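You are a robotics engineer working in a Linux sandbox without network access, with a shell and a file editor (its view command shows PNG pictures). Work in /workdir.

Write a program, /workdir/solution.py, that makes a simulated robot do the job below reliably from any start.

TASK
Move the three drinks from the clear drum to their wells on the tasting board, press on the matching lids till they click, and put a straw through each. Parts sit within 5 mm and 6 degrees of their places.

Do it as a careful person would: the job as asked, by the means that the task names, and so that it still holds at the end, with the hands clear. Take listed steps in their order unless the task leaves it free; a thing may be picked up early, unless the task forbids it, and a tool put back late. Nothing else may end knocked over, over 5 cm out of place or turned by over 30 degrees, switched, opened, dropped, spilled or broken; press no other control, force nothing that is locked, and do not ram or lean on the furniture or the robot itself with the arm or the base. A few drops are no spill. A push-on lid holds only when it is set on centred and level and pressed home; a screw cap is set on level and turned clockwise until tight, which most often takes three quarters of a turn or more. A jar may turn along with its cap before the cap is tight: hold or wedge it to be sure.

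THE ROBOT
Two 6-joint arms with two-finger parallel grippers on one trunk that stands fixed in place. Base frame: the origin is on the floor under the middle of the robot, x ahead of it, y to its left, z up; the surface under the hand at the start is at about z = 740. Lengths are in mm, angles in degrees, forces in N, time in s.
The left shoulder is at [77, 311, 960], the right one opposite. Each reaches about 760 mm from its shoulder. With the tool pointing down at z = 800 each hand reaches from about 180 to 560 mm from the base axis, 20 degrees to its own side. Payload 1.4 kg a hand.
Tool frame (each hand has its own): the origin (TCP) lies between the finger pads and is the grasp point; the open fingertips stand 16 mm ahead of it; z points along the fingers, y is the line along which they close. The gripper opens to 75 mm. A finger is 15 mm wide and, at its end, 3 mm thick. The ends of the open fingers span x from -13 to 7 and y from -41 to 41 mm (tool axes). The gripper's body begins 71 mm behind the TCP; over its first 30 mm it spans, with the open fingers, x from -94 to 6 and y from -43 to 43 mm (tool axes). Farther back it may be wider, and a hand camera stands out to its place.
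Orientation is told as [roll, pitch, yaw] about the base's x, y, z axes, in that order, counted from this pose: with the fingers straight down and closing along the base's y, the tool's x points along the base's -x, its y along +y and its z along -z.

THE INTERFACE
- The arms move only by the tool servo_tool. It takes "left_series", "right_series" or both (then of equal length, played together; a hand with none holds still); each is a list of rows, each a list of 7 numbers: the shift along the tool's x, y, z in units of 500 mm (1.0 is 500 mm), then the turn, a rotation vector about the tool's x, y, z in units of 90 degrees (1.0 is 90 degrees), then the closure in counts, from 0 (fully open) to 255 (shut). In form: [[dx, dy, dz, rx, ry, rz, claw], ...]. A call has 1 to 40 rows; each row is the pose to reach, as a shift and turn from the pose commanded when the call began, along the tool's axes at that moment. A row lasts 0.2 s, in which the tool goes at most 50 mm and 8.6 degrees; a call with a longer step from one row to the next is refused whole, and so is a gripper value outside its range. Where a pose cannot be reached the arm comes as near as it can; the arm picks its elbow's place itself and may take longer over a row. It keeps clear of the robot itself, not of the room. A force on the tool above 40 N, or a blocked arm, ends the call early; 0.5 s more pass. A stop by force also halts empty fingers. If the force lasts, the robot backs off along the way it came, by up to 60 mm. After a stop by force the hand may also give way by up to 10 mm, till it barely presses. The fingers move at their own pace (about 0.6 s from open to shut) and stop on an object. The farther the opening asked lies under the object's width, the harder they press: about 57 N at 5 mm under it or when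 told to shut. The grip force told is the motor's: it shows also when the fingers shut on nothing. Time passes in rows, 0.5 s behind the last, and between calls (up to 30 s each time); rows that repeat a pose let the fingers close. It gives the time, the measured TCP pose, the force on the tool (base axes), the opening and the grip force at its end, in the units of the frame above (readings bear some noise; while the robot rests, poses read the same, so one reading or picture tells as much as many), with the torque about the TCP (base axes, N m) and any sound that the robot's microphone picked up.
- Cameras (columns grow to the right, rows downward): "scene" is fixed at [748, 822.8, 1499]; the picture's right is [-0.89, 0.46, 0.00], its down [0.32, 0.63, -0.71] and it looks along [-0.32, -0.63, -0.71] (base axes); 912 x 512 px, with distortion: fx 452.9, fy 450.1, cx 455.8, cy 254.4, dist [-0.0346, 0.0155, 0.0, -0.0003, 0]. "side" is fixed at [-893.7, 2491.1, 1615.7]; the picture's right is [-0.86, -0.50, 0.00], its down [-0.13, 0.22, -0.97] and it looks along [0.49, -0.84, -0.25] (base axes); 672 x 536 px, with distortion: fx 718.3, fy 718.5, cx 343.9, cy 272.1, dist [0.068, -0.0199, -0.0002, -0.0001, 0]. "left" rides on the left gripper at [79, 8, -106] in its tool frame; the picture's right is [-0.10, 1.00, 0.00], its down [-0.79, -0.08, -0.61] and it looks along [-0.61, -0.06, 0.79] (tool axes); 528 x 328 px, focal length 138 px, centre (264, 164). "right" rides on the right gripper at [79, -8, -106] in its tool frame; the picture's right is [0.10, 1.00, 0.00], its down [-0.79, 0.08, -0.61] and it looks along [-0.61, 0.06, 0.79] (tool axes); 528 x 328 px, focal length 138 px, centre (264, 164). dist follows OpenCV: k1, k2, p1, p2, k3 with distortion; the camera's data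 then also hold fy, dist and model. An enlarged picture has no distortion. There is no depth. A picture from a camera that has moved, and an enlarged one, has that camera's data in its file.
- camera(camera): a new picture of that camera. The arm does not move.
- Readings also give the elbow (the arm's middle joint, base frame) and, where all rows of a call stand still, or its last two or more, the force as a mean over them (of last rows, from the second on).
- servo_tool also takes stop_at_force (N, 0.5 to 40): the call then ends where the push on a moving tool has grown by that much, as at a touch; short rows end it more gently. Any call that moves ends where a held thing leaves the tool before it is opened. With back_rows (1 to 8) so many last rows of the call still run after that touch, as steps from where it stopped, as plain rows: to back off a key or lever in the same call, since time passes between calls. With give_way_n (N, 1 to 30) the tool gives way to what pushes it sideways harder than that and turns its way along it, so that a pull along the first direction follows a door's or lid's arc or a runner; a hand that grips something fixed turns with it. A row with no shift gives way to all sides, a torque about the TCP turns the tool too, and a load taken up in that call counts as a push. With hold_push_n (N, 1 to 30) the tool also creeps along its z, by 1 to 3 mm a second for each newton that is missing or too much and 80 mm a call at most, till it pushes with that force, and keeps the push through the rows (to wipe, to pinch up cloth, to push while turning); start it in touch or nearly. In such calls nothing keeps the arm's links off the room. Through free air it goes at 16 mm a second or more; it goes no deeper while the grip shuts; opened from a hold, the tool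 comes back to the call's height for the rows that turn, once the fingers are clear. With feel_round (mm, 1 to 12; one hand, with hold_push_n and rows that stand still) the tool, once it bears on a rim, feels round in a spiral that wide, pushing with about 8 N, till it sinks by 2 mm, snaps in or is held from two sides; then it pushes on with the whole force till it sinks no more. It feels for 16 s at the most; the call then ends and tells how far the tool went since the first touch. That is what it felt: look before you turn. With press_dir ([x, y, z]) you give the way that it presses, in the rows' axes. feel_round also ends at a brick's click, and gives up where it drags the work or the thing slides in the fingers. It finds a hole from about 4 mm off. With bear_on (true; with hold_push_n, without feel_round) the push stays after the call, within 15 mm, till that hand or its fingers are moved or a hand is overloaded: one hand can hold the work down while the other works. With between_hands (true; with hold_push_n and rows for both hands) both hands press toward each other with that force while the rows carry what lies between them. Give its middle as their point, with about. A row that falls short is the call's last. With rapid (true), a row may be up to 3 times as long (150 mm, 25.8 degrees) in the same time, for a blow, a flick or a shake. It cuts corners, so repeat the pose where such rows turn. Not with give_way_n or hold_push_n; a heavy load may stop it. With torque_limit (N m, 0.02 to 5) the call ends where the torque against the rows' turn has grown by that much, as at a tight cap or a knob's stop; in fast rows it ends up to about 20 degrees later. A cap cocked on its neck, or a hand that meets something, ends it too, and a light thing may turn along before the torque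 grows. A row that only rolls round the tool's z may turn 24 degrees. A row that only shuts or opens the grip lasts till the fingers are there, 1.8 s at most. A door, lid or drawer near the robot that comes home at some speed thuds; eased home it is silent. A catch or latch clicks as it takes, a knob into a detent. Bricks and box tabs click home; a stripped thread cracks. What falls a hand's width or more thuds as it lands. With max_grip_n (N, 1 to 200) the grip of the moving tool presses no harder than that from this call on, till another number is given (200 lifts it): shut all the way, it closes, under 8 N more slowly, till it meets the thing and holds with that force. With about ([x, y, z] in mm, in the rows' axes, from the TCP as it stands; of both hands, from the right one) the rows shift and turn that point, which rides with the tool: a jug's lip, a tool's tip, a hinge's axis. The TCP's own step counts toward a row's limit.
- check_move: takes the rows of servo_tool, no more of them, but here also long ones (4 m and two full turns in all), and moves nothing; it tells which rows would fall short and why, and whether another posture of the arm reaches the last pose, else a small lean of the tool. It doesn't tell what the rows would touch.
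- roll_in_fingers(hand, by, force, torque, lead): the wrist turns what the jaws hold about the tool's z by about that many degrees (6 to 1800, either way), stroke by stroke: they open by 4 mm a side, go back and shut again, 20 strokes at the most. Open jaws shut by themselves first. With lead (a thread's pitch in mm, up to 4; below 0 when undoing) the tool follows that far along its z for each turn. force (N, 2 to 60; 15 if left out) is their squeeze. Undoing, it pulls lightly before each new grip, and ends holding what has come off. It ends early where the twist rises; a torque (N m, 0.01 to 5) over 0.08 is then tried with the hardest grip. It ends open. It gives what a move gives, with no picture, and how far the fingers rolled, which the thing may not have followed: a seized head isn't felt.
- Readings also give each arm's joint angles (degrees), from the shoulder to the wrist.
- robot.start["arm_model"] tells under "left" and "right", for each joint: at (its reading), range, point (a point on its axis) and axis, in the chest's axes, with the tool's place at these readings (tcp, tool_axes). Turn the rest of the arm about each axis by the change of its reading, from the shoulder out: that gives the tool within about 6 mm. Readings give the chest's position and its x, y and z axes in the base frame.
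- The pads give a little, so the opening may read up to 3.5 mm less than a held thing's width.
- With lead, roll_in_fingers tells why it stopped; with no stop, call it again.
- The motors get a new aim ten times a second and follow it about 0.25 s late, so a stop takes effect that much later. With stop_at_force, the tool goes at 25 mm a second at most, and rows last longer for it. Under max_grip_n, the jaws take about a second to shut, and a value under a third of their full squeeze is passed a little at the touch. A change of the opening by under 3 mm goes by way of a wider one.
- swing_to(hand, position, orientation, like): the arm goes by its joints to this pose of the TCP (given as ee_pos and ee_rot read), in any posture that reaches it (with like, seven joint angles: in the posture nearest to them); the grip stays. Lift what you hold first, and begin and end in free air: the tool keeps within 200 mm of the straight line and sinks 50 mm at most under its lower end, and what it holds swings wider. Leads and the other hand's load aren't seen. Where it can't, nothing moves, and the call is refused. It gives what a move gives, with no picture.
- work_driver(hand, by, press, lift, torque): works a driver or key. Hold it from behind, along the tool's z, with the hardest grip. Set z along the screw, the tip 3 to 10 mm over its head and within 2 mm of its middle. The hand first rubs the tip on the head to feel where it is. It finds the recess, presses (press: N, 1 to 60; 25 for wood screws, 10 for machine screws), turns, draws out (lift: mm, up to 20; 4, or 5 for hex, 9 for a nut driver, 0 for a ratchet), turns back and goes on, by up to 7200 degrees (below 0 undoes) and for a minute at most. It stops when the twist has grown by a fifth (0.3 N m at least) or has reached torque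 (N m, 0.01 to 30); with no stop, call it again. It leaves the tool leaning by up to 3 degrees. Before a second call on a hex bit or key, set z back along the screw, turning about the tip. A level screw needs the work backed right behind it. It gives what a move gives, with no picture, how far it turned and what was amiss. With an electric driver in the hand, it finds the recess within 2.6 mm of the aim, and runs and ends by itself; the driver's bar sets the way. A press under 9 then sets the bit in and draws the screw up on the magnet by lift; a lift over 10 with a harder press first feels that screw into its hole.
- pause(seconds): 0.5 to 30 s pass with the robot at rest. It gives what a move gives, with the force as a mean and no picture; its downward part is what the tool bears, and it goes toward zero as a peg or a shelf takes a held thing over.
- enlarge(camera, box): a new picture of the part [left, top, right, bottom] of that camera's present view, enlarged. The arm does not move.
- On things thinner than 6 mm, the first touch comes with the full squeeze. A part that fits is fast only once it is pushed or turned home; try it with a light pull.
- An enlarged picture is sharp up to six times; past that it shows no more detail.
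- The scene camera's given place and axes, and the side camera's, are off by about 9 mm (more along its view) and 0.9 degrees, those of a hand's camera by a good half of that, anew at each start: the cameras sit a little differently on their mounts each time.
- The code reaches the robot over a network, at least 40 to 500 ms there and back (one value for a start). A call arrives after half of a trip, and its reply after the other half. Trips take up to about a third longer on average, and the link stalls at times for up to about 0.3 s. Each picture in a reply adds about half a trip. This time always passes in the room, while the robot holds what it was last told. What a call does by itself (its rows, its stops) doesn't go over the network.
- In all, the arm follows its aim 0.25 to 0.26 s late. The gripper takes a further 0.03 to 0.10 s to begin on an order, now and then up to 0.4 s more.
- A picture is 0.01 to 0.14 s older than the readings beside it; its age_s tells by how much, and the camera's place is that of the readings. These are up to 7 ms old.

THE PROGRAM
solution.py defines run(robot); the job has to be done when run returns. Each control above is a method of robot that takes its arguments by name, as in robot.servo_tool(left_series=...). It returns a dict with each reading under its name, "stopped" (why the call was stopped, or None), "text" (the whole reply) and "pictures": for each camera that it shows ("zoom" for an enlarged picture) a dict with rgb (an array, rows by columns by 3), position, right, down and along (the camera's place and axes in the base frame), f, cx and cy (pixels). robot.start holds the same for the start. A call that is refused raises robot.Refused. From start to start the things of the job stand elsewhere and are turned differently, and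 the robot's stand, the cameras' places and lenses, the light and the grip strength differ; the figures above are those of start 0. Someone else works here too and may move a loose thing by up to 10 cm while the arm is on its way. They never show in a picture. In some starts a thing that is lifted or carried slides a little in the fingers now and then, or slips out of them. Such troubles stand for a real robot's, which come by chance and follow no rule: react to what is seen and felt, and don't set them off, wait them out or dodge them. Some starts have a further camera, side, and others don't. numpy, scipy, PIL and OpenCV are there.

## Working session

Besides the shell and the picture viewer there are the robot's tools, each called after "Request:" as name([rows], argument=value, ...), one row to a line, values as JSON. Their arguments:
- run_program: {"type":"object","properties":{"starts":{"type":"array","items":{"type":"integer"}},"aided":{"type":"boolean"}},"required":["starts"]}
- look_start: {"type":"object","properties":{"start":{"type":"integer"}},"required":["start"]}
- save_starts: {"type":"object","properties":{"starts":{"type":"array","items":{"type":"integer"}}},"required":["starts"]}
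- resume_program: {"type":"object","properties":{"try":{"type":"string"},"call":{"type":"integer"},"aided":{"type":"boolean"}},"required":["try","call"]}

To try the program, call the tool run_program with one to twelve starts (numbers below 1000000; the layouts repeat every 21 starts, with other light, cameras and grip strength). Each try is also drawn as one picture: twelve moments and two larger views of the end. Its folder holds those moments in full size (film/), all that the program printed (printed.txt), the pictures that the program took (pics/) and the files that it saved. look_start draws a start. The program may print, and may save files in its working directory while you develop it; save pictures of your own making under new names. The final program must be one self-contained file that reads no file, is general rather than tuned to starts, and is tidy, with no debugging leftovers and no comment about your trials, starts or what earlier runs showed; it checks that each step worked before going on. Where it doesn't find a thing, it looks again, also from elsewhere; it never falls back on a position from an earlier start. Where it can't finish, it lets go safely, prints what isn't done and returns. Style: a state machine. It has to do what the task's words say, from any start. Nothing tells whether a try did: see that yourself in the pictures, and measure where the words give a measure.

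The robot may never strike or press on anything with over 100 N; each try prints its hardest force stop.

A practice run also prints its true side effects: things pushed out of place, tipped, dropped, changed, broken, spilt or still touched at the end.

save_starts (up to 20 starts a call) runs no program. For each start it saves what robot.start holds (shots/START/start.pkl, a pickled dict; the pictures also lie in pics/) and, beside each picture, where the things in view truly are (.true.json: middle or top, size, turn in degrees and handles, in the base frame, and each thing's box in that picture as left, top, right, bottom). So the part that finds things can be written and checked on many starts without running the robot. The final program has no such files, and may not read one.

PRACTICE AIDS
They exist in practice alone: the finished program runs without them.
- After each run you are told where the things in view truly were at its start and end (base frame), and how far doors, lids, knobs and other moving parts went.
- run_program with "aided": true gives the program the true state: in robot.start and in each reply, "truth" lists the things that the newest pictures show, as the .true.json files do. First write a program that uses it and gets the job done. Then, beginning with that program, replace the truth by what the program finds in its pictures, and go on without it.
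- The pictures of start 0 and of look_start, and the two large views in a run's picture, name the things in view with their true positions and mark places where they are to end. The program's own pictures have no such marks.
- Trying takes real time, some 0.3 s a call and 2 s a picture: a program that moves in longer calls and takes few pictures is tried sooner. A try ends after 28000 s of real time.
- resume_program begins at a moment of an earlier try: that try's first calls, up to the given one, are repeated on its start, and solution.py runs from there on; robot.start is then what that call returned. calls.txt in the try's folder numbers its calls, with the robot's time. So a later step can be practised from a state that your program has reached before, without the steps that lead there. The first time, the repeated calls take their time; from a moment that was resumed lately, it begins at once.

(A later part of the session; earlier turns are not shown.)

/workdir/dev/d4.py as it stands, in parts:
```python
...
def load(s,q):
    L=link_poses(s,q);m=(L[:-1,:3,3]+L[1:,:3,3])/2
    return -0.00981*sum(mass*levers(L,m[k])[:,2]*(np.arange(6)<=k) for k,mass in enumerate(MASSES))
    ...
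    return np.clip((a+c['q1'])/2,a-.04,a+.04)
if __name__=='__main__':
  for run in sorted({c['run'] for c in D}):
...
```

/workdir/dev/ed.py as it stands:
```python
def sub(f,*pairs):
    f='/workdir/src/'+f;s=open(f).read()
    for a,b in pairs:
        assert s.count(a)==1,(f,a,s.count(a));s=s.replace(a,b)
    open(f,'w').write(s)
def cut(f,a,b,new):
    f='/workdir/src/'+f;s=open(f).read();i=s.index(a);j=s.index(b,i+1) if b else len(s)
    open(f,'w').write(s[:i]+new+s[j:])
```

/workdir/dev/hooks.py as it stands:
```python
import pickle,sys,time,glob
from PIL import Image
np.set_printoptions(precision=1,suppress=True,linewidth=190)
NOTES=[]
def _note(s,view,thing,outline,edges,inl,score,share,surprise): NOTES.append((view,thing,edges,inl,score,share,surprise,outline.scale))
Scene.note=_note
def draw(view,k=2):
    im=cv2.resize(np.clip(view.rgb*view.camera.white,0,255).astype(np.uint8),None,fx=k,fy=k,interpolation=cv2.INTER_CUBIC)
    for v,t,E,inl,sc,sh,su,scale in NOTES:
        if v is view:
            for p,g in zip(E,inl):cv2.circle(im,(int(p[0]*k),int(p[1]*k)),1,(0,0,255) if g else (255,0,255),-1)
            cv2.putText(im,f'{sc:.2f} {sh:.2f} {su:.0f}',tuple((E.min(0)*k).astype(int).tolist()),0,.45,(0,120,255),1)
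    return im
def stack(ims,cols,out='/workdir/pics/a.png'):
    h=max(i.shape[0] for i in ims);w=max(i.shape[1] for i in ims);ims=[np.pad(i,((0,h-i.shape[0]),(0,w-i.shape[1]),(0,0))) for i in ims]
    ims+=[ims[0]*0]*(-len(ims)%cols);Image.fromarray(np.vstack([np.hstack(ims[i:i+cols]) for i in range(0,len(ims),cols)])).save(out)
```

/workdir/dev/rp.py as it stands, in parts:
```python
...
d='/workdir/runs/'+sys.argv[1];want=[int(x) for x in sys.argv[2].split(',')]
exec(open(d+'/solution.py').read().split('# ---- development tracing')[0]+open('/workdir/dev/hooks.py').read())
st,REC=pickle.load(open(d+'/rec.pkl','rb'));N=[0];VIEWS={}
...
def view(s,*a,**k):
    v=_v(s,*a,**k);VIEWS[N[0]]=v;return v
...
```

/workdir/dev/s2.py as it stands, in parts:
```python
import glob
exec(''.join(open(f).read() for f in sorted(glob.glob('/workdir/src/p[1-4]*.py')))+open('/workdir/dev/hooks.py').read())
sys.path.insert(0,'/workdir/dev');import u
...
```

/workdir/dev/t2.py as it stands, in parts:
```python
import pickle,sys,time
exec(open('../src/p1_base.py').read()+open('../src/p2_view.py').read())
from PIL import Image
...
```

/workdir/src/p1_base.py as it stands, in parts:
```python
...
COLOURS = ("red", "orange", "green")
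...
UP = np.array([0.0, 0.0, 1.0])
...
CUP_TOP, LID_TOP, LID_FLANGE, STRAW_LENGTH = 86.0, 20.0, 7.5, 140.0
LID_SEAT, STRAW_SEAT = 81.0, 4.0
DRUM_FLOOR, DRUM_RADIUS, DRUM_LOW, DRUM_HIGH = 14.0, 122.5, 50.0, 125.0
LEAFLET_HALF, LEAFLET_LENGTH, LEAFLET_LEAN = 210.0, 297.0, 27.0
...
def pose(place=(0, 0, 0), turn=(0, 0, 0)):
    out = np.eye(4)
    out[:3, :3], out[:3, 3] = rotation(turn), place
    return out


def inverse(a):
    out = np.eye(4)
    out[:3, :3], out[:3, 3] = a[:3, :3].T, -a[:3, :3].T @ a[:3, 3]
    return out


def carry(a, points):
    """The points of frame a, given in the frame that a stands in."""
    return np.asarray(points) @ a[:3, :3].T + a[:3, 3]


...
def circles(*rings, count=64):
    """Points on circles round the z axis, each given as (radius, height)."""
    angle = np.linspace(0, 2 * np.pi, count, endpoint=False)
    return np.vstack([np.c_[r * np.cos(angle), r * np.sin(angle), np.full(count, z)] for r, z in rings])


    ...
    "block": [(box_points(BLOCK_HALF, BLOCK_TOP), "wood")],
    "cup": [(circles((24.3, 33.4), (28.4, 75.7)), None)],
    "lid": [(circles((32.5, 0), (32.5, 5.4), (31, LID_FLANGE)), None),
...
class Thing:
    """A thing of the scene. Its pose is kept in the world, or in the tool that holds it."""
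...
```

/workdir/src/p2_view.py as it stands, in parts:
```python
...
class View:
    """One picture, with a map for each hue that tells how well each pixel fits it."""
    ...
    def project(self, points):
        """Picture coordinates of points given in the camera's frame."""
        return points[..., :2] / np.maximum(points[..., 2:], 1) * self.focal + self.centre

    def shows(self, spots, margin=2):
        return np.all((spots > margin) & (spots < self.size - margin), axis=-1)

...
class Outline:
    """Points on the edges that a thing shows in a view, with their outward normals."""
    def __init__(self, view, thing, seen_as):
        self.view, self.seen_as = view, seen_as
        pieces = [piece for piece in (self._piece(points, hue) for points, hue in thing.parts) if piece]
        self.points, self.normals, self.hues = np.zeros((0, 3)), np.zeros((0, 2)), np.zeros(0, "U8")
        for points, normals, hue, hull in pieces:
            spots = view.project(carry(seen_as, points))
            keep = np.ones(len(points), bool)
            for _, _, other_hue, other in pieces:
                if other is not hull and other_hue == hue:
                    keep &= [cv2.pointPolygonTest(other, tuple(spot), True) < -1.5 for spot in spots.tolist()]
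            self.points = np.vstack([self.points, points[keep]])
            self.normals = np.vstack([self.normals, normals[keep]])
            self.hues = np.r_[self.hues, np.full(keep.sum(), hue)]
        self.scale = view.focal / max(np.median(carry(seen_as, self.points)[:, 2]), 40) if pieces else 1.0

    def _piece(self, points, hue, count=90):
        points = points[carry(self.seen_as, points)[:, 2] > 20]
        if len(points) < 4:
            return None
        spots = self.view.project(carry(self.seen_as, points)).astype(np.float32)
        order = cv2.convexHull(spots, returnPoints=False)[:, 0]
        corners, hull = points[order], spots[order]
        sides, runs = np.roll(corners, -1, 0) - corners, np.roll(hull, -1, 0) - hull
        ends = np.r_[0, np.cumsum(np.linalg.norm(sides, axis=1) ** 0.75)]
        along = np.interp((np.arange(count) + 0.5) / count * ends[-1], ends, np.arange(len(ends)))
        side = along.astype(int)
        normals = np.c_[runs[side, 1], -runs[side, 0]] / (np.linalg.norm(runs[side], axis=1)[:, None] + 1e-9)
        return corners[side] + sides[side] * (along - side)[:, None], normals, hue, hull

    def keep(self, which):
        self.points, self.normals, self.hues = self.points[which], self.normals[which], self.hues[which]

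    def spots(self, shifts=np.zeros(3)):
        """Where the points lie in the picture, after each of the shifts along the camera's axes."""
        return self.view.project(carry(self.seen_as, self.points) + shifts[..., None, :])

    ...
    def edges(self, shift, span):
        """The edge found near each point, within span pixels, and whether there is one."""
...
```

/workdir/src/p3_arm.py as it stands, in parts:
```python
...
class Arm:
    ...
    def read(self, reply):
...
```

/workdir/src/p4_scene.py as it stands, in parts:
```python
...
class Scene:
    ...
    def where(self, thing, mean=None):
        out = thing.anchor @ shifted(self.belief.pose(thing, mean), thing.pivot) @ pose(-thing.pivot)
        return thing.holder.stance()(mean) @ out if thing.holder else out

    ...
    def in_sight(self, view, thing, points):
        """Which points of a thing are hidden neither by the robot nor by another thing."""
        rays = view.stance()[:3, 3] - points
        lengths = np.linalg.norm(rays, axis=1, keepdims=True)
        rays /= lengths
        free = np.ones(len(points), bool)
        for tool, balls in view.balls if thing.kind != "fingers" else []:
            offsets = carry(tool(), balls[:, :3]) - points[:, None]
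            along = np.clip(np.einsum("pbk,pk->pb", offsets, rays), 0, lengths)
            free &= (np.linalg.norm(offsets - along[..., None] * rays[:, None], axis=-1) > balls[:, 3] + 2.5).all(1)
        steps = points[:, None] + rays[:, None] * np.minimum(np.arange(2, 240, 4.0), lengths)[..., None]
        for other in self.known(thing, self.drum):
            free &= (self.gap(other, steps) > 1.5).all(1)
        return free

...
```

```bash
cd /workdir/dev && python3 - <<'E'
from ed import *
sub('p2_view.py',('''            self.points = np.vstack([self.points, points[keep]])
            self.normals = np.vstack([self.normals, normals[keep]])
            self.hues = np.r_[self.hues, np.full(keep.sum(), hue)]
''','''            self._add(points[keep], normals[keep], hue)
        if thing.kind == "cup" and pieces:
            self._add(*self._brim(), thing.colour)
'''),('''    def _piece(self''','''    def _add(self, points, normals, hue):
        self.points, self.normals = np.vstack([self.points, points]), np.vstack([self.normals, normals])
        self.hues = np.r_[self.hues, np.full(len(points), hue)]

    def _brim(self):
        """The near upper edge of a cup's sleeve, which tells how the cup leans."""
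        points = circles(SLEEVE[1], count=72)
        rays = inverse(self.seen_as)[:3, 3] - points
        points = points[(rays * points)[:, :2].sum(1) > 0.35 * SLEEVE[1][0] * np.linalg.norm(rays, axis=1)]
        runs = np.subtract(*(self.view.project(carry(self.seen_as @ pose(turn=UP * turn), points)) for turn in (1, -1)))
        return points, np.c_[runs[:, 1], -runs[:, 0]] / (np.linalg.norm(runs, axis=1)[:, None] + 1e-9)

    def _piece(self'''))
sub('p1_base.py',('circles((24.3, 33.4), (28.4, 75.7))','circles(*SLEEVE)'),('LID_SEAT, STRAW_SEAT = 81.0, 4.0\n','SLEEVE = (24.3, 33.4), (28.4, 75.7)  # radius and height of the edges of a cup\'s coloured band\nLID_SEAT, STRAW_SEAT = 81.0, 4.0\n'))
E
cat > geo.py <<'E'
import glob
exec(''.join(open(f).read() for f in sorted(glob.glob('/workdir/src/p[1-4]*.py')))+open('/workdir/dev/hooks.py').read())
from scipy.optimize import least_squares
np.set_printoptions(precision=2)
O=[o for f in sorted(glob.glob('/tmp/col_*.pkl')) for o in pickle.load(open(f,'rb'))]
def view_of(o):
    class C: white=o['white'];stance=staticmethod(lambda:None)
    return View(C,dict(o['pic'],rgb=cv2.imdecode(o['pic']['rgb'],1)),None)
def free(o,P):
    rays=o['C'][:3,3]-P;L=np.linalg.norm(rays,axis=1,keepdims=True);rays/=L;f=np.ones(len(P),bool)
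    for T,b in o['balls']:
        off=carry(T,b[:,:3])-P[:,None];al=np.clip(np.einsum('pbk,pk->pb',off,rays),0,L);f&=(np.linalg.norm(off-al[...,None]*rays[:,None],axis=-1)>b[:,3]+2.5).all(1)
    return f
if __name__=='__main__':
  for colour in COLOURS:
    data=[]
    for o in O:
        if o['kind']=='cup' and o['colour']==colour and not o['held'] and o['cam']!='scene' and o['truth'] and o['truth'][0]['centre'][2] in(783,797):
            v=view_of(o);A=inverse(o['C'])@o['W'];ol=Outline(v,Thing('cup','c',colour),A);ol.keep(v.shows(ol.spots(),5)&free(o,carry(o['W'],ol.points)))
            E,f=ol.edges(np.zeros(3),1.5*ol.scale);data.append((o,v.focal,v.centre,A,ol.points[f],ol.normals[f],E[f],ol.scale))
    (r0,z0),(r1,z1)=SLEEVE
    def one(g,d,x):
        o,fo,ce,A,P,Nn,E,sc=d;u=(P[:,2]-z0)/(z1-z0);rad=np.hypot(P[:,0],P[:,1])
        Q=np.c_[P[:,:2]*(1+(g[0]*(1-u))/rad)[:,None],P[:,2]+g[1]*(1-u)];S=carry(A@pose(x[:3],np.r_[x[3:5],0] if len(x)>3 else (0,0,0)),Q-UP*z1)+A[:3,2]*z1
        return ((E-(S[:,:2]/S[:,2:]*fo+ce))*Nn).sum(1)/sc
    def res(x): return np.concatenate([one(x[:2],d,x[2+3*i:5+3*i]) for i,d in enumerate(data)])
    s=least_squares(res,np.zeros(2+3*len(data)),loss='cauchy',f_scale=.1);X=s.x[2:].reshape(-1,3)
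    print(colour,len(data),'dr0,dz0',s.x[:2],'shift z',X[:,2].mean(),'along sight',np.mean([x@(d[3][:3,:3].T@d[3][:3,3])/np.linalg.norm(d[3][:3,3]) for x,d in zip(X,data)]),'mad',np.median(abs(s.fun)))
    T=np.array([least_squares(lambda x:one(s.x[:2],d,x),np.r_[x0,0,0],loss='cauchy',f_scale=.1).x[3:] for d,x0 in zip(data,X)]);print('  free tilts',np.hypot(*T.T))
E
OMP_NUM_THREADS=1 python3 geo.py
```

```text
red 41 dr0,dz0 [ 0.17 -0.44] shift z -0.3563697704880212 along sight 0.7483658754526237 mad 0.03944636684299852
  free tilts [0.16 0.21 0.24 0.2  0.17 0.19 0.27 0.18 0.26 0.23 0.21 0.22 0.23 0.19 0.2  0.2  0.08 0.08 0.05 0.02 0.06 0.05 0.25 0.17 0.11 0.08 0.08 0.26 0.21 0.19 0.14 0.15 0.08 0.17 0.11 0.13 0.16
 0.13 0.12 0.18 0.16]
orange 32 dr0,dz0 [ 0.22 -0.32] shift z -0.41403154560561106 along sight 0.7432075882621418 mad 0.04121231265789678
  free tilts [0.19 0.17 0.15 0.13 0.19 0.23 0.22 0.17 0.17 0.32 0.22 0.17 0.11 0.11 0.08 0.04 0.02 0.02 0.1  0.07 0.48 0.46 0.58 0.5  0.12 0.17 0.23 0.18 0.14 0.13 0.12 0.05]
green 33 dr0,dz0 [ 0.19 -0.29] shift z -0.3669583880930707 along sight 0.6785052382525018 mad 0.038093384752364526
  free tilts [0.25 0.24 0.25 0.24 0.12 0.2  0.15 0.07 0.12 0.15 0.07 0.06 0.06 0.14 0.17 0.18 0.17 0.06 0.11 0.1  0.06 0.06 0.11 0.04 0.14 0.23 0.21 0.25 0.38 0.41 0.41 0.32 0.27]
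```

```bash
cd /workdir && sed -i 's/SLEEVE = (24.3, 33.4), (28.4, 75.7)/SLEEVE = (24.37, 33.2), (28.26, 75.6)/' src/p1_base.py && OMP_NUM_THREADS=1 python3 dev/rp.py 014_start5 154,157,168,170,174,161
```

```text
(no output)
```

View /workdir/pics/a.png

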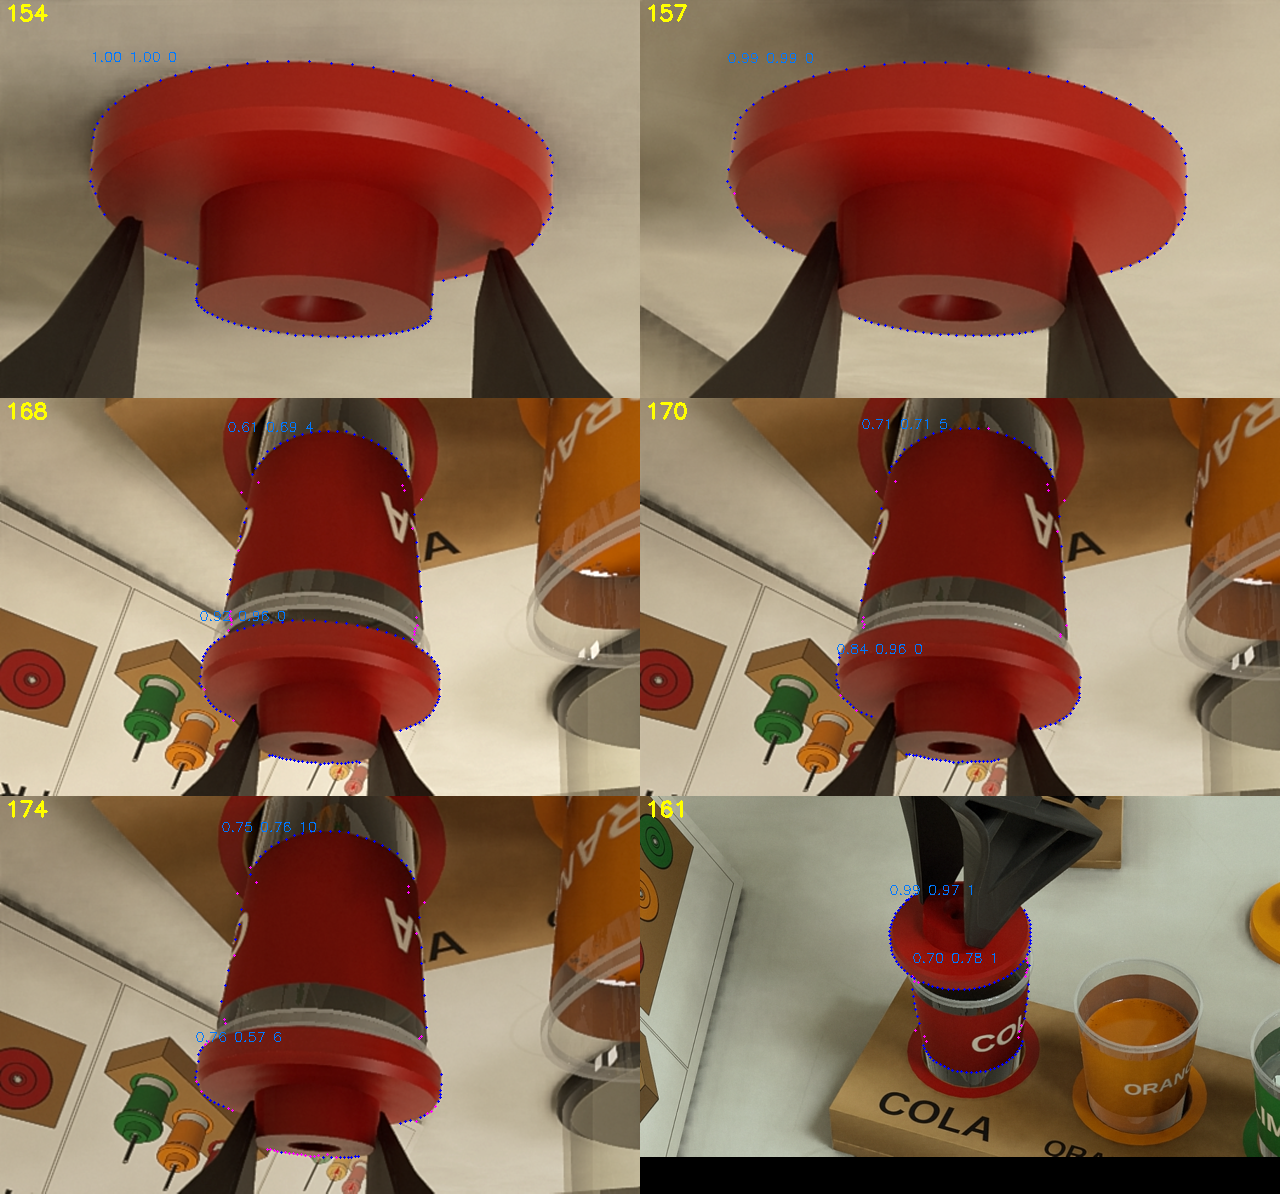

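```bash
cd /workdir/dev && cat > geo2.py <<'E'
exec(open('geo.py').read().split("if __name__")[0])
for colour in COLOURS:
    data=[]
    for o in O:
        if o['kind']=='lid' and o['colour']==colour and not o['held'] and o['cam']!='scene' and o['truth'] and o['truth'][0]['centre'][2] in(750,):
            v=view_of(o);A=inverse(o['C'])@o['W'];ol=Outline(v,Thing('lid','c',colour),A);ol.keep(v.shows(ol.spots(),5)&free(o,carry(o['W'],ol.points)))
            E,f=ol.edges(np.zeros(3),1.5*ol.scale);data.append((o,v.focal,v.centre,A,ol.points[f],ol.normals[f],E[f],ol.scale))
    def one(g,d,x):
        o,fo,ce,A,P,Nn,E,sc=d;rad=np.hypot(P[:,0],P[:,1]);z=P[:,2];k=rad<20
        dr=np.where(k,g[4],np.interp(z,(0,5.4,7.5),(0,g[0],g[2])));dz=np.where(k,g[5]*(z>15),np.interp(z,(0,5.4,7.5),(0,g[1],g[3])))
        Q=np.c_[P[:,:2]*(1+dr/rad)[:,None],z+dz];S=carry(A@pose(x[:3],np.r_[x[3:5],0] if len(x)>3 else (0,0,0)),Q)
        return ((E-(S[:,:2]/S[:,2:]*fo+ce))*Nn).sum(1)/sc
    def res(x): return np.concatenate([x[:6]*.3]+[one(x[:6],d,x[6+3*i:9+3*i]) for i,d in enumerate(data)])
    s=least_squares(res,np.zeros(6+3*len(data)),loss='cauchy',f_scale=.1);X=s.x[6:].reshape(-1,3)
    print(colour,len(data),s.x[:6],'shift z',X[:,2].mean(),'along sight',np.mean([x@(d[3][:3,:3].T@d[3][:3,3])/np.linalg.norm(d[3][:3,3]) for x,d in zip(X,data)]),'mad',np.median(abs(s.fun)))
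    for g in(s.x[:6],np.zeros(6)):
      T=np.array([least_squares(lambda x:one(g,d,x),np.r_[x0,0,0],loss='cauchy',f_scale=.1).x[3:] for d,x0 in zip(data,X)]);print('  free tilts',np.percentile(np.hypot(*T.T),[50,90,100]))
E
OMP_NUM_THREADS=1 python3 geo2.py; cd ..; grep -h -B7 -A1 'heard: snap' runs/014_start{1,9,7}/trace.txt | grep -E 'nudge|press' | cut -c1-80 | paste - - - | head -12
```

```text
red 48 [-0.02 -0.14  0.32 -0.05 -0.13 -0.07] shift z 0.13553143017074207 along sight -0.23896833734411285 mad 0.02711406738904687
  free tilts [0.09 0.17 0.27]
  free tilts [0.11 0.24 0.52]
orange 27 [-0.03 -0.08  0.29 -0.01 -0.17  0.01] shift z 0.14073784826894994 along sight -0.18967706785861368 mad 0.03268658685180697
  free tilts [0.16 0.23 0.38]
  free tilts [0.23 0.56 0.86]
green 26 [ 0.02 -0.17  0.46 -0.18 -0.1  -0.07] shift z 0.18927237280962206 along sight -0.2546368756311764 mad 0.0287012676555869
  free tilts [0.08 0.16 0.22]
  free tilts [0.17 0.38 0.68]
  191 nudge  part-target [0.9 0.2 9.9] lean 0.5 F [1.1, -0.4, 0.0] w 31.4	  193 nudge  part-target [ 1.1 -0.3  3.1] lean 0.7 F [-4.6, -0.3, 0.5] w 31.4	  195 press 6 part-target [-0.9  0.1  1.9] lean 1.0 F [1.2, 0.3, 0.6] w 31.4
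  197 press 18 part-target [ 0.2 -0.1 -0.1] lean 1.1 F [-0.5, 0.6, -0.1] w 31.4	  222 nudge  part-target [ 1.   0.4 11.5] lean 0.8 F [-0.1, -0.5, 0.3] w 31.8	  224 nudge  part-target [1.4 0.1 3.4] lean 1.2 F [-4.8, 0.2, 1.1] w 31.8
  226 press 6 part-target [1.4 0.  4.2] lean 1.6 F [-1.0, 0.0, 0.2] w 31.8	  228 press 18 part-target [-0.4  1.3  0.5] lean 2.3 F [-1.5, -0.5, -1.0] w 31.8	  260 nudge  part-target [ 1.1  0.1 11.7] lean 0.6 F [1.4, -0.7, 0.1] w 32.2
  262 nudge  part-target [ 5.6 -1.2  1.6] lean 0.8 F [-0.8, -0.1, 3.1] w 32.2	  264 press 6 part-target [ 5.4 -1.6  1.7] lean 0.7 F [1.3, -0.4, 0.9] w 32.2	  266 press 18 part-target [ 3.7 -1.4  0.3] lean 1.1 F [0.2, -0.8, 0.8] w 32.2
  186 nudge  part-target [-0.   0.   9.5] lean 1.2 F [1.3, 1.1, -0.8] w 31.0	  188 nudge  part-target [0.9 1.1 3.7] lean 1.3 F [-5.8, -5.1, 0.6] w 31.0	  190 press 6 part-target [1.5 0.5 4.6] lean 1.6 F [-1.1, -1.3, 1.0] w 31.0
  192 press 18 part-target [ 0.1 -1.4  1.1] lean 2.5 F [4.1, 4.6, 0.5] w 31.0	  223 nudge  part-target [-0.6 -0.9  9.9] lean 1.7 F [-4.6, -5.2, -1.8] w 32.2	  225 nudge  part-target [1.8 2.5 4.3] lean 1.1 F [-5.3, -6.5, -0.1] w 32.2
  227 press 6 part-target [4.1 4.6 8.5] lean 0.9 F [-6.3, -5.3, -1.9] w 32.2	  229 press 18 part-target [-0.8  0.4  1.1] lean 2.6 F [-1.3, -1.2, -2.1] w 32.2	  262 nudge  part-target [ 0.6 -0.4 11.5] lean 0.5 F [0.4, -0.4, -1.6] w 31.4
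  264 nudge  part-target [ 2.1 -0.9  1.2] lean 1.0 F [-3.6, 1.7, 3.1] w 31.4	  266 press 6 part-target [ 1.4 -0.7  1. ] lean 1.1 F [-0.3, 0.1, 0.1] w 31.4	  268 press 18 part-target [-0.7 -0.  -0.4] lean 1.6 F [-0.3, 1.2, -0.2] w 31.4
  172 nudge  part-target [ 0.6  0.6 11.5] lean 0.4 F [-0.8, -1.2, -0.3] w 31.5	  174 nudge  part-target [1.9 1.4 3.4] lean 0.7 F [-2.1, -2.3, 2.0] w 31.5	  176 press 6 part-target [1.5 0.8 3.7] lean 1.0 F [-3.6, -2.9, -0.2] w 31.5
  178 press 18 part-target [ 0.7 -1.  -0.3] lean 1.8 F [-2.1, -0.4, 1.0] w 31.4	  207 nudge  part-target [-0.3 -0.3  8.4] lean 0.7 F [3.2, 2.6, 0.2] w 32.5	  209 nudge  part-target [0.8 1.4 4.2] lean 0.7 F [1.5, 2.3, 2.0] w 32.5
  211 press 6 part-target [1.4 1.  4.5] lean 1.0 F [-2.3, -2.9, -0.4] w 32.5	  213 press 18 part-target [-0.4  0.2  2.1] lean 1.7 F [-6.0, -7.0, -1.9] w 32.5	  246 nudge  part-target [ 0.5 -1.  11. ] lean 0.8 F [1.4, -0.3, -0.2] w 32.5
  248 nudge  part-target [ 1.2 -1.8  3.6] lean 1.3 F [-3.3, 3.4, 2.3] w 32.5	  250 press 6 part-target [ 1.6 -1.5  4.3] lean 1.3 F [-1.0, 0.0, 1.4] w 32.5	  252 press 18 part-target [ 0.1 -0.1  0.5] lean 2.1 F [-0.2, -0.2, -0.2] w 32.5
```

```bash
cd /workdir; for s in 6 7 8 2; do echo "== $s"; grep -E '^(CHECK [a-z]+ (cup|lid)|CHECK straw|REACH)|TEXT' runs/014_start$s/trace.txt | cut -c1-110; done; grep -E 'tilt [0-9.]+/([1-9][0-9])' runs/014_start{6,7,8}/trace.txt | awk -F: '!s[$1]++' | cut -c1-250
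```

```text
== 6
REACH call 15 t 20.2 cola cup->red left tilt 30.0 yaws 10 -23 cost 0.3 final True
CHECK cola cup [ 1.6  0.2 -1. ] 1.5
REACH call 61 t 88.1 orange cup->orange left tilt 24.0 yaws 13 -18 cost 0.1 final True
CHECK orange cup [-0.3  1.4 -0.5] 0.6
REACH call 109 t 144.5 lime cup->green left tilt 24.0 yaws -5 -14 cost 0.2 final True
CHECK lime cup [-0.9  1.6 -0.2] 1.0
REACH call 154 t 196.2 red lid->red right tilt 48.0 yaws 83 50 cost 7.4 final True
   TEXT 195 heard: snap
CHECK red lid [ 0.2  0.3 -0.3] 0.5
REACH call 200 t 257.5 orange lid->orange left tilt 24.0 yaws -53 -31 cost 1.3 final True
   TEXT 232 heard: snap
CHECK orange lid [-0.3  0.6  0.2] 1.1
REACH call 237 t 307.3 green lid->green right tilt 24.0 yaws 8 41 cost 1.2 final True
   TEXT 266 heard: snap
CHECK green lid [-0.3 -0.   0.2] 1.3
REACH call 271 t 349.9 straw->red left tilt 48.0 yaws -43 -24 cost 1.2 final True
CHECK straw [-1.1  0.8  0. ] 0.8
REACH call 323 t 413.8 straw->orange right tilt 36.0 yaws 9 39 cost 0.6 final True
CHECK straw [-0.6 -1.6 -0.6] 0.7
REACH call 376 t 477.4 straw->green right tilt 24.0 yaws 15 41 cost 0.0 final True
   TEXT 420 heard: thud
CHECK straw [0. 0. 0.] 0.0
== 7
REACH call 15 t 21.9 lime cup->green left tilt 24.0 yaws -1 -29 cost 0.1 final True
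CHECK lime cup [-0.  -0.6 -0.5] 0.5
REACH call 59 t 90.0 cola cup->red left tilt 24.0 yaws 20 -25 cost 0.0 final True
CHECK cola cup [ 1.1  1.6 -0.6] 0.4
REACH call 100 t 143.6 orange cup->orange left tilt 18.0 yaws 87 -48 cost 1.4 final True
CHECK orange cup [-0.3  2.5 -0.5] 1.4
REACH call 144 t 205.7 green lid->green right tilt 24.0 yaws 55 35 cost 1.7 final True
   TEXT 178 heard: snap
CHECK green lid [-0.3 -0.   0.1] 0.8
REACH call 183 t 258.3 red lid->red right tilt 30.0 yaws -1 50 cost 1.7 final True
   TEXT 213 heard: snap
CHECK red lid [-0.1  0.1 -0.2] 0.8
REACH call 218 t 306.1 orange lid->orange left tilt 24.0 yaws -50 -35 cost 1.2 final True
   TEXT 252 heard: snap
CHECK orange lid [-0.2  0.2 -0. ] 1.0
REACH call 257 t 359.9 straw->red left tilt 36.0 yaws -49 -25 cost 0.6 final True
CHECK straw [-0.7  0.3 -0.5] 0.1
REACH call 307 t 420.3 straw->green right tilt 24.0 yaws 12 35 cost 0.0 final True
CHECK straw [ 0.1  2.2 -0.5] 0.8
REACH call 357 t 483.6 straw->orange right tilt 30.0 yaws 19 44 cost 0.3 final True
CHECK straw [0. 0. 0.] 0.0
== 8
REACH call 15 t 27.2 lime cup->green left tilt 24.0 yaws 3 -20 cost 0.0 final True
CHECK lime cup [-0.1 -0.  -0. ] 0.0
REACH call 62 t 111.7 orange cup->orange left tilt 24.0 yaws 58 -20 cost 0.6 final True
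CHECK orange cup [ 0.9  1.5 -0.8] 0.4
REACH call 99 t 175.4 cola cup->red left tilt 24.0 yaws 9 -23 cost 0.0 final True
REACH call 102 t 181.6 cola cup->red left tilt 24.0 yaws 9 -22 cost 0.0 final True
CHECK cola cup [-1.   1.3 -0.8] 0.6
REACH call 143 t 243.2 green lid->green left tilt 30.0 yaws -55 -21 cost 1.6 final True
CHECK green lid [0. 0. 0.] 0.0
REACH call 189 t 318.4 orange lid->orange left tilt 24.0 yaws -46 -21 cost 1.2 final True
REACH call 192 t 325.1 orange lid->orange left tilt 24.0 yaws -46 -21 cost 1.2 final True
CHECK orange lid [0. 0. 0.] 0.0
REACH call 231 t 385.1 red lid->red right tilt 36.0 yaws -5 69 cost 2.1 final True
REACH call 236 t 397.4 red lid->red right tilt 36.0 yaws -5 69 cost 2.1 final True
   TEXT 272 stops so far: 1 / stopped in row 8 (right hand): the arm was blocked; the commanded pose is now th
== 2
REACH call 15 t 24.5 lime cup->green left tilt 24.0 yaws 22 -11 cost 0.0 final True
CHECK lime cup [ 1.   0.8 -0.4] 0.2
REACH call 61 t 102.5 cola cup->red left tilt 24.0 yaws 17 -27 cost 0.0 final True
CHECK cola cup [ 1.1 -1.2 -0.2] 0.9
REACH call 107 t 169.4 orange cup->orange left tilt 24.0 yaws -2 -33 cost 0.1 final True
CHECK orange cup [-0.2  0.6 -0.2] 0.8
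REACH call 152 t 233.3 green lid->green right tilt 30.0 yaws 5 56 cost 6.7 final False
REACH call 157 t 248.8 green lid->green right tilt 30.0 yaws -1 56 cost 6.8 final False
runs/014_start6/trace.txt:  415 look right: green lid False err[10.2 22.4  0.7] tilt 0.3/25 | straw True 0.73 0.66 0 n50 err[ 29.   40.7 -21.3] tilt 14.0/38 
runs/014_start7/trace.txt:  397 look right: orange lid False 0.23 0.15 18 n89 err[-47.6 -35.9  37.7] tilt 0.3/79 | straw None err[-23.5 -13.9 -13.8] tilt 3.4/45 
runs/014_start8/trace.txt:  54 look left: board True 0.86 0.94 3 n132 err[-6.6  4.6  0.5] tilt 0.3/0 | lime cup False 0.58 0.07 0 n75 err[ 2.4  1.4 -3.1] tilt 2.5/11 
```

```bash
cd /workdir; awk '$1>=403 && $1<=416' runs/014_start6/trace.txt | grep -v '^[A-Z]' | cut -c1-200; echo; awk '$1>=388 && $1<=398' runs/014_start7/trace.txt | grep -v '^[A-Z]'| cut -c1-200; echo;  tail -32 runs/014_start2/trace.txt | cut -c1-200
```

```text
  403 look right: green lid True 0.80 0.67 0 n84 err[-12.6   0.3   0.7] tilt 0.2/0 | straw True 0.96 0.94 0 n67 err[-7.2  4.8 -5.1] tilt 2.7/1 
  404 nudge  part-target [  1.3   1.1 107.2] lean 1.9 F [-2.0, -1.9, -2.3] w 5.3
  405 look right: green lid True 0.80 0.66 1 n85 err[-12.6   0.3   0.7] tilt 0.2/0 | straw True 0.98 1.00 0 n67 err[-7.2  4.6 -6. ] tilt 2.0/1 
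  406 nudge  part-target [  1.7   0.9 102.5] lean 2.3 F [0.5, 0.8, -0.1] w 5.3
  407 look right: green lid True 0.80 0.69 0 n85 err[-12.6   0.3   0.7] tilt 0.3/0 | straw True 0.95 0.97 0 n67 err[-6.9  4.7 -6.7] tilt 2.4/1 
  408 nudge  part-target [  2.1   1.9 107. ] lean 1.9 F [3.1, 2.9, 2.1] w 5.3
  409 look right: green lid True 0.81 0.71 2 n85 err[-12.7   0.4   0.7] tilt 0.3/0 | straw True 0.99 1.00 0 n67 err[-5.6  6.  -7.2] tilt 1.9/1 
  410 nudge  part-target [ -0.6  -0.2 105.2] lean 2.4 F [-1.2, -1.0, -1.4] w 5.3
  411 look right: green lid True 0.81 0.71 1 n85 err[-12.8   0.3   0.7] tilt 0.3/0 | straw True 0.95 0.97 0 n67 err[-5.8  5.7 -8.8] tilt 2.4/1 
  412 nudge  part-target [ 1.4  1.6 90.4] lean 3.5 F [-0.9, 0.5, -0.9] w 5.3
  413 look right: green lid True 0.81 0.69 1 n85 err[-12.8   0.4   0.7] tilt 0.3/0 | straw True 1.00 1.00 0 n55 err[-6.2  6.  -9.6] tilt 3.5/1 
  414 glide  part-target [58.3 52.6 57.2] lean 14.0 F [0.3, -0.1, 6.5] w 5.3
  415 look right: green lid False err[10.2 22.4  0.7] tilt 0.3/25 | straw True 0.73 0.66 0 n50 err[ 29.   40.7 -21.3] tilt 14.0/38 
  416 nudge  part-target [ 6.8  5.1 -1.7] lean 0.2 F [0.7, 0.7, -0.4] w 5.5

  388 look right: orange lid True 0.71 0.75 1 n85 err[-2.6  7.   0.7] tilt 0.3/0 | straw True 1.00 1.00 0 n65 err[-1.3  8.4  0.8] tilt 0.9/1 
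  389 nudge  part-target [  1.2   1.3 102.3] lean 0.9 F [-2.6, -1.2, -2.3] w 5.3
  390 look right: orange lid True 0.72 0.78 0 n85 err[-2.7  7.   0.7] tilt 0.3/0 | straw True 1.00 1.00 0 n65 err[-1.2  8.8  0.9] tilt 1.0/1 
  391 nudge  part-target [ -0.7  -0.9 101.8] lean 1.3 F [2.7, 2.5, 1.6] w 5.3
  392 look right: orange lid True 0.71 0.78 0 n85 err[-2.7  7.   0.7] tilt 0.3/0 | straw True 0.98 0.97 0 n65 err[-0.9  9.1  0.3] tilt 1.5/1 
  393 nudge  part-target [  2.3   0.9 102.7] lean 0.9 F [2.5, 1.7, 1.5] w 5.3
  394 nudge  part-target [ 5.4  5.6 96.4] lean 0.8 F [2.1, 1.3, 2.5] w 5.3
  395 look right: orange lid True 0.72 0.73 1 n85 err[-3.6  6.1  0.7] tilt 0.3/1 | straw True 1.00 1.00 0 n56 err[-1.3  8.6  0.1] tilt 0.9/1 
  396 glide  part-target [14.9 15.   9.6] lean 3.4 F [-0.1, 0.8, 0.0] w 5.3
  397 look right: orange lid False 0.23 0.15 18 n89 err[-47.6 -35.9  37.7] tilt 0.3/79 | straw None err[-23.5 -13.9 -13.8] tilt 3.4/45 
  398 nudge  part-target [13.5 14.7 10.5] lean 3.1 F [-2.3, -1.0, 0.8] w 5.3

CHOOSE call 152 t 233.3 
REACH call 152 t 233.3 green lid->green right tilt 30.0 yaws 5 56 cost 6.7 final False
  153 travel left [ 238.2  290.1 1050.3]  w 75.1
  154 grip 50.0 grip-part [-300.5  -28.   300. ] F [0.5, -0.3, 1.1] w 50.0
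  155 travel right [ 518.  -262.1  791.4] grip-part [-0.  -1.4 26.8] w 50.0
  157 look right: green lid False (3 ok)
  157 look scene: green lid False (7 ok)
   peak green lid [ 537.9 -308.6  740. ] 0 1.2
     seen [True, True]
CHOOSE call 157 t 248.8 
REACH call 157 t 248.8 green lid->green right tilt 30.0 yaws -1 56 cost 6.8 final False
  158 travel right [ 530.8 -309.2  794.9] grip-part [-1.4  0.2 30.3] w 50.0
  160 look right:  (2 ok)
  160 look scene:  (8 ok)
GRASP call 160 t 254.8 
  161 look right: green lid True 1.00 0.96 3 n106 err[-9.2 -3.3 -0.2] tilt 0.0/0 
  162 glide  grip-part [-2.   0.5 15.3] F [1.4, 0.1, 0.5] w 50.0
  163 look right: green lid True 1.00 0.96 5 n112 err[-9.1 -3.4 -0.2] tilt 0.1/0 
  164 nudge  grip-part [ 0.6 -0.6 15.9] F [3.5, 0.2, -1.4] w 50.0
  165 look right: green lid True 1.00 0.96 1 n112 err[-9.1 -3.4 -0.2] tilt 0.1/0 
  166 look right: green lid True 1.00 0.96 0 n112 err[-9.  -3.4 -0.2] tilt 0.1/0 
  167 nudge  grip-part [ 1.9 -0.5  7.2] F [0.2, 0.2, 0.6] w 50.0
  168 look right: green lid True 0.98 0.99 1 n112 err[-9.  -3.5 -0.2] tilt 0.1/0 
  169 nudge  grip-part [4.5 0.6 7. ] F [-1.7, 0.1, 3.0] w 50.0
  170 look right: green lid True 0.98 0.96 42 n113 err[-10.5  -4.2  -0.2] tilt 0.1/0 
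  171 nudge  grip-part [ 2.8 -0.7  6.8] F [-5.2, 0.0, 3.1] w 50.0
  172 look right: green lid True 0.97 0.95 8 n113 err[-11.2  -4.4  -0.2] tilt 0.1/0 
  173 nudge  grip-part [ 3.6 -0.6  6.9] F [-5.3, 0.8, 3.4] w 50.0
  174 look right: green lid True 0.97 0.99 19 n113 err[-11.7  -4.5  -0.2] tilt 0.1/0 
  175 nudge  grip-part [ 2.6 -0.4  6.6] F [-4.2, -0.9, 4.0] w 50.0
  176 grip 0 grip-part [ 3.7 -0.5  7.6] F [-2.1, -0.1, 0.2] w 0.0
PRINT grasp: the fingers missed the green lid
```

```bash
cd /workdir; python3 -c "
from PIL import Image
im=Image.open('runs/014_start2/film.png');im.crop((0,600,1280,1000)).save('pics/a.png')"; grep -E 'peak (leaflet|block)' runs/014_start*/trace.txt | cut -c10-90
```

```text
start0/trace.txt:   peak block [ 478. -140.  740.] -90.0 6.7
start0/trace.txt:   peak leaflet [678.  92. 740.] 0 4.1
start1/trace.txt:   peak block [478. -88. 740.] -90.0 7.1
start1/trace.txt:   peak leaflet [674. 232. 740.] -3 4.3
start10/trace.txt:   peak block [ 370. -176.  740.] -90.0 6.9
start10/trace.txt:   peak leaflet [570. 140. 740.] 0 4.6
start2/trace.txt:   peak block [ 530. -132.  740.] -90.0 7.4
start2/trace.txt:   peak leaflet [722. 168. 740.] 0 4.5
start4/trace.txt:   peak block [ 530. -124.  740.] -90.0 6.2
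start4/trace.txt:   peak leaflet [730. 224. 740.] 0 5.2
start5/trace.txt:   peak block [ 482. -128.  740.] -90.0 6.4
start5/trace.txt:   peak leaflet [674. 176. 740.] -3 4.9
start6/trace.txt:   peak block [ 522. -180.  740.] -90.0 5.3
start6/trace.txt:   peak leaflet [718. 132. 740.] -3 4.2
start7/trace.txt:   peak block [ 430. -176.  740.] -90.0 7.3
start7/trace.txt:   peak leaflet [550. 136. 740.] -6 5.8
start8/trace.txt:   peak block [478. -76. 740.] -90.0 6.5
start8/trace.txt:   peak leaflet [694. 280. 740.] 0 5.4
start9/trace.txt:   peak block [ 474. -184.  740.] -90.0 6.1
start9/trace.txt:   peak leaflet [650. 124. 740.] 0 4.4
```

View /workdir/pics/a.png

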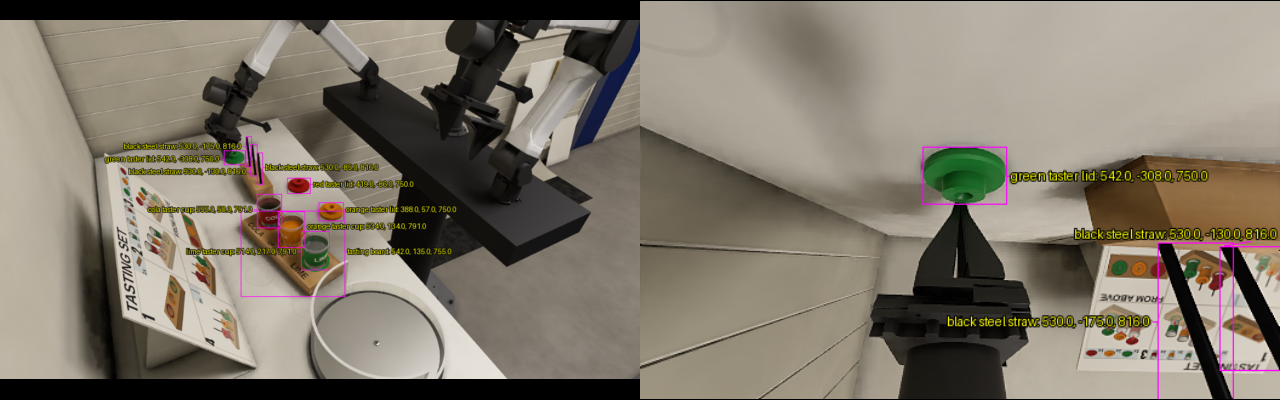

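```bash
cd /workdir && OMP_NUM_THREADS=1 python3 dev/rp.py 014_start2 5,13,174,177
```

```text
grasp: the fingers missed the green lid
```

View /workdir/pics/a.png

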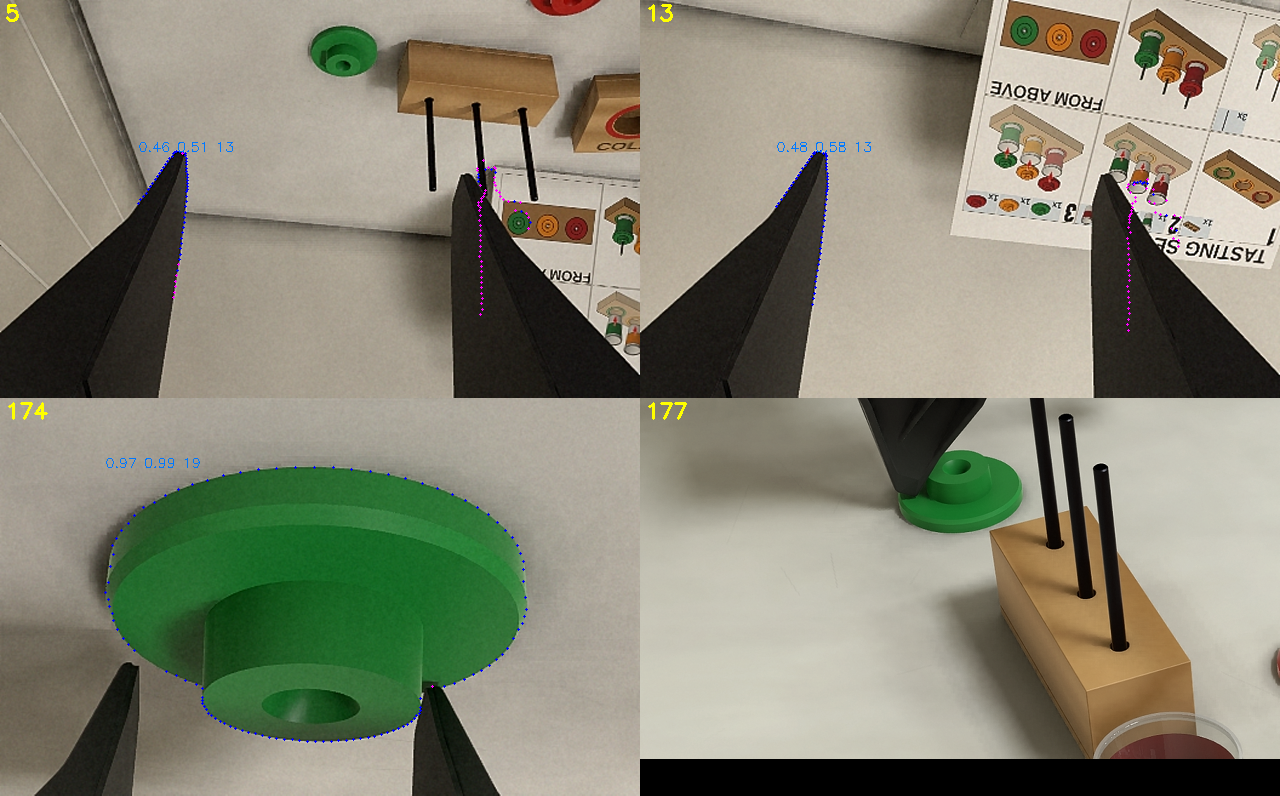

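```bash
cd /workdir && awk '$1>=386 && $1<=402' runs/014_start6/trace.txt | grep -v '^[A-Z]' | cut -c1-200 | tail -12; OMP_NUM_THREADS=1 python3 dev/rp.py 014_start6 389,392,396,411
```

```text
  391 glide  part-target [ 110.1 -189.3   51. ] lean 1.2 F [-3.1, -0.4, -1.5] w 5.3
  392 look right: straw True 0.97 0.94 1 n65 err[-9.4  0.8 -1.4] tilt 1.1/0 
  393 travel right [409.8   8.1 998.9] part-target [ -0.6   0.3 114. ] lean 0.3 w 5.3
  395 look right:  (5 ok)
  395 look scene: orange cup False 0.20 0.52 0 n42 (6 ok)
  396 look scene: green lid True 0.82 0.79 1 n38 err[-12.5   0.4   0.7] tilt 0.2/0 | straw None err[-9.1  2.7 -0.3] tilt 0.4/0 
  397 look right: green lid True 0.81 0.72 0 n85 err[-12.5   0.4   0.7] tilt 0.2/0 | straw True 0.99 0.98 1 n66 err[-9.   2.8 -1.7] tilt 1.3/0 
  398 nudge  part-target [  3.4   2.8 107.2] lean 1.2 F [1.6, 2.0, 1.1] w 5.3
  399 look right: green lid True 0.81 0.68 2 n85 err[-12.6   0.4   0.7] tilt 0.2/0 | straw True 1.00 1.00 1 n67 err[-8.5  3.8 -4. ] tilt 1.3/1 
  400 nudge  part-target [  2.4   1.3 105.9] lean 1.7 F [2.2, 2.3, 1.6] w 5.3
  401 look right: green lid True 0.80 0.69 1 n84 err[-12.6   0.3   0.7] tilt 0.2/0 | straw True 0.98 1.00 1 n67 err[-7.6  4.  -4.5] tilt 1.8/1 
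  402 nudge  part-target [ -1.   -1.5 104.1] lean 2.6 F [-1.2, -1.5, -1.0] w 5.3
```

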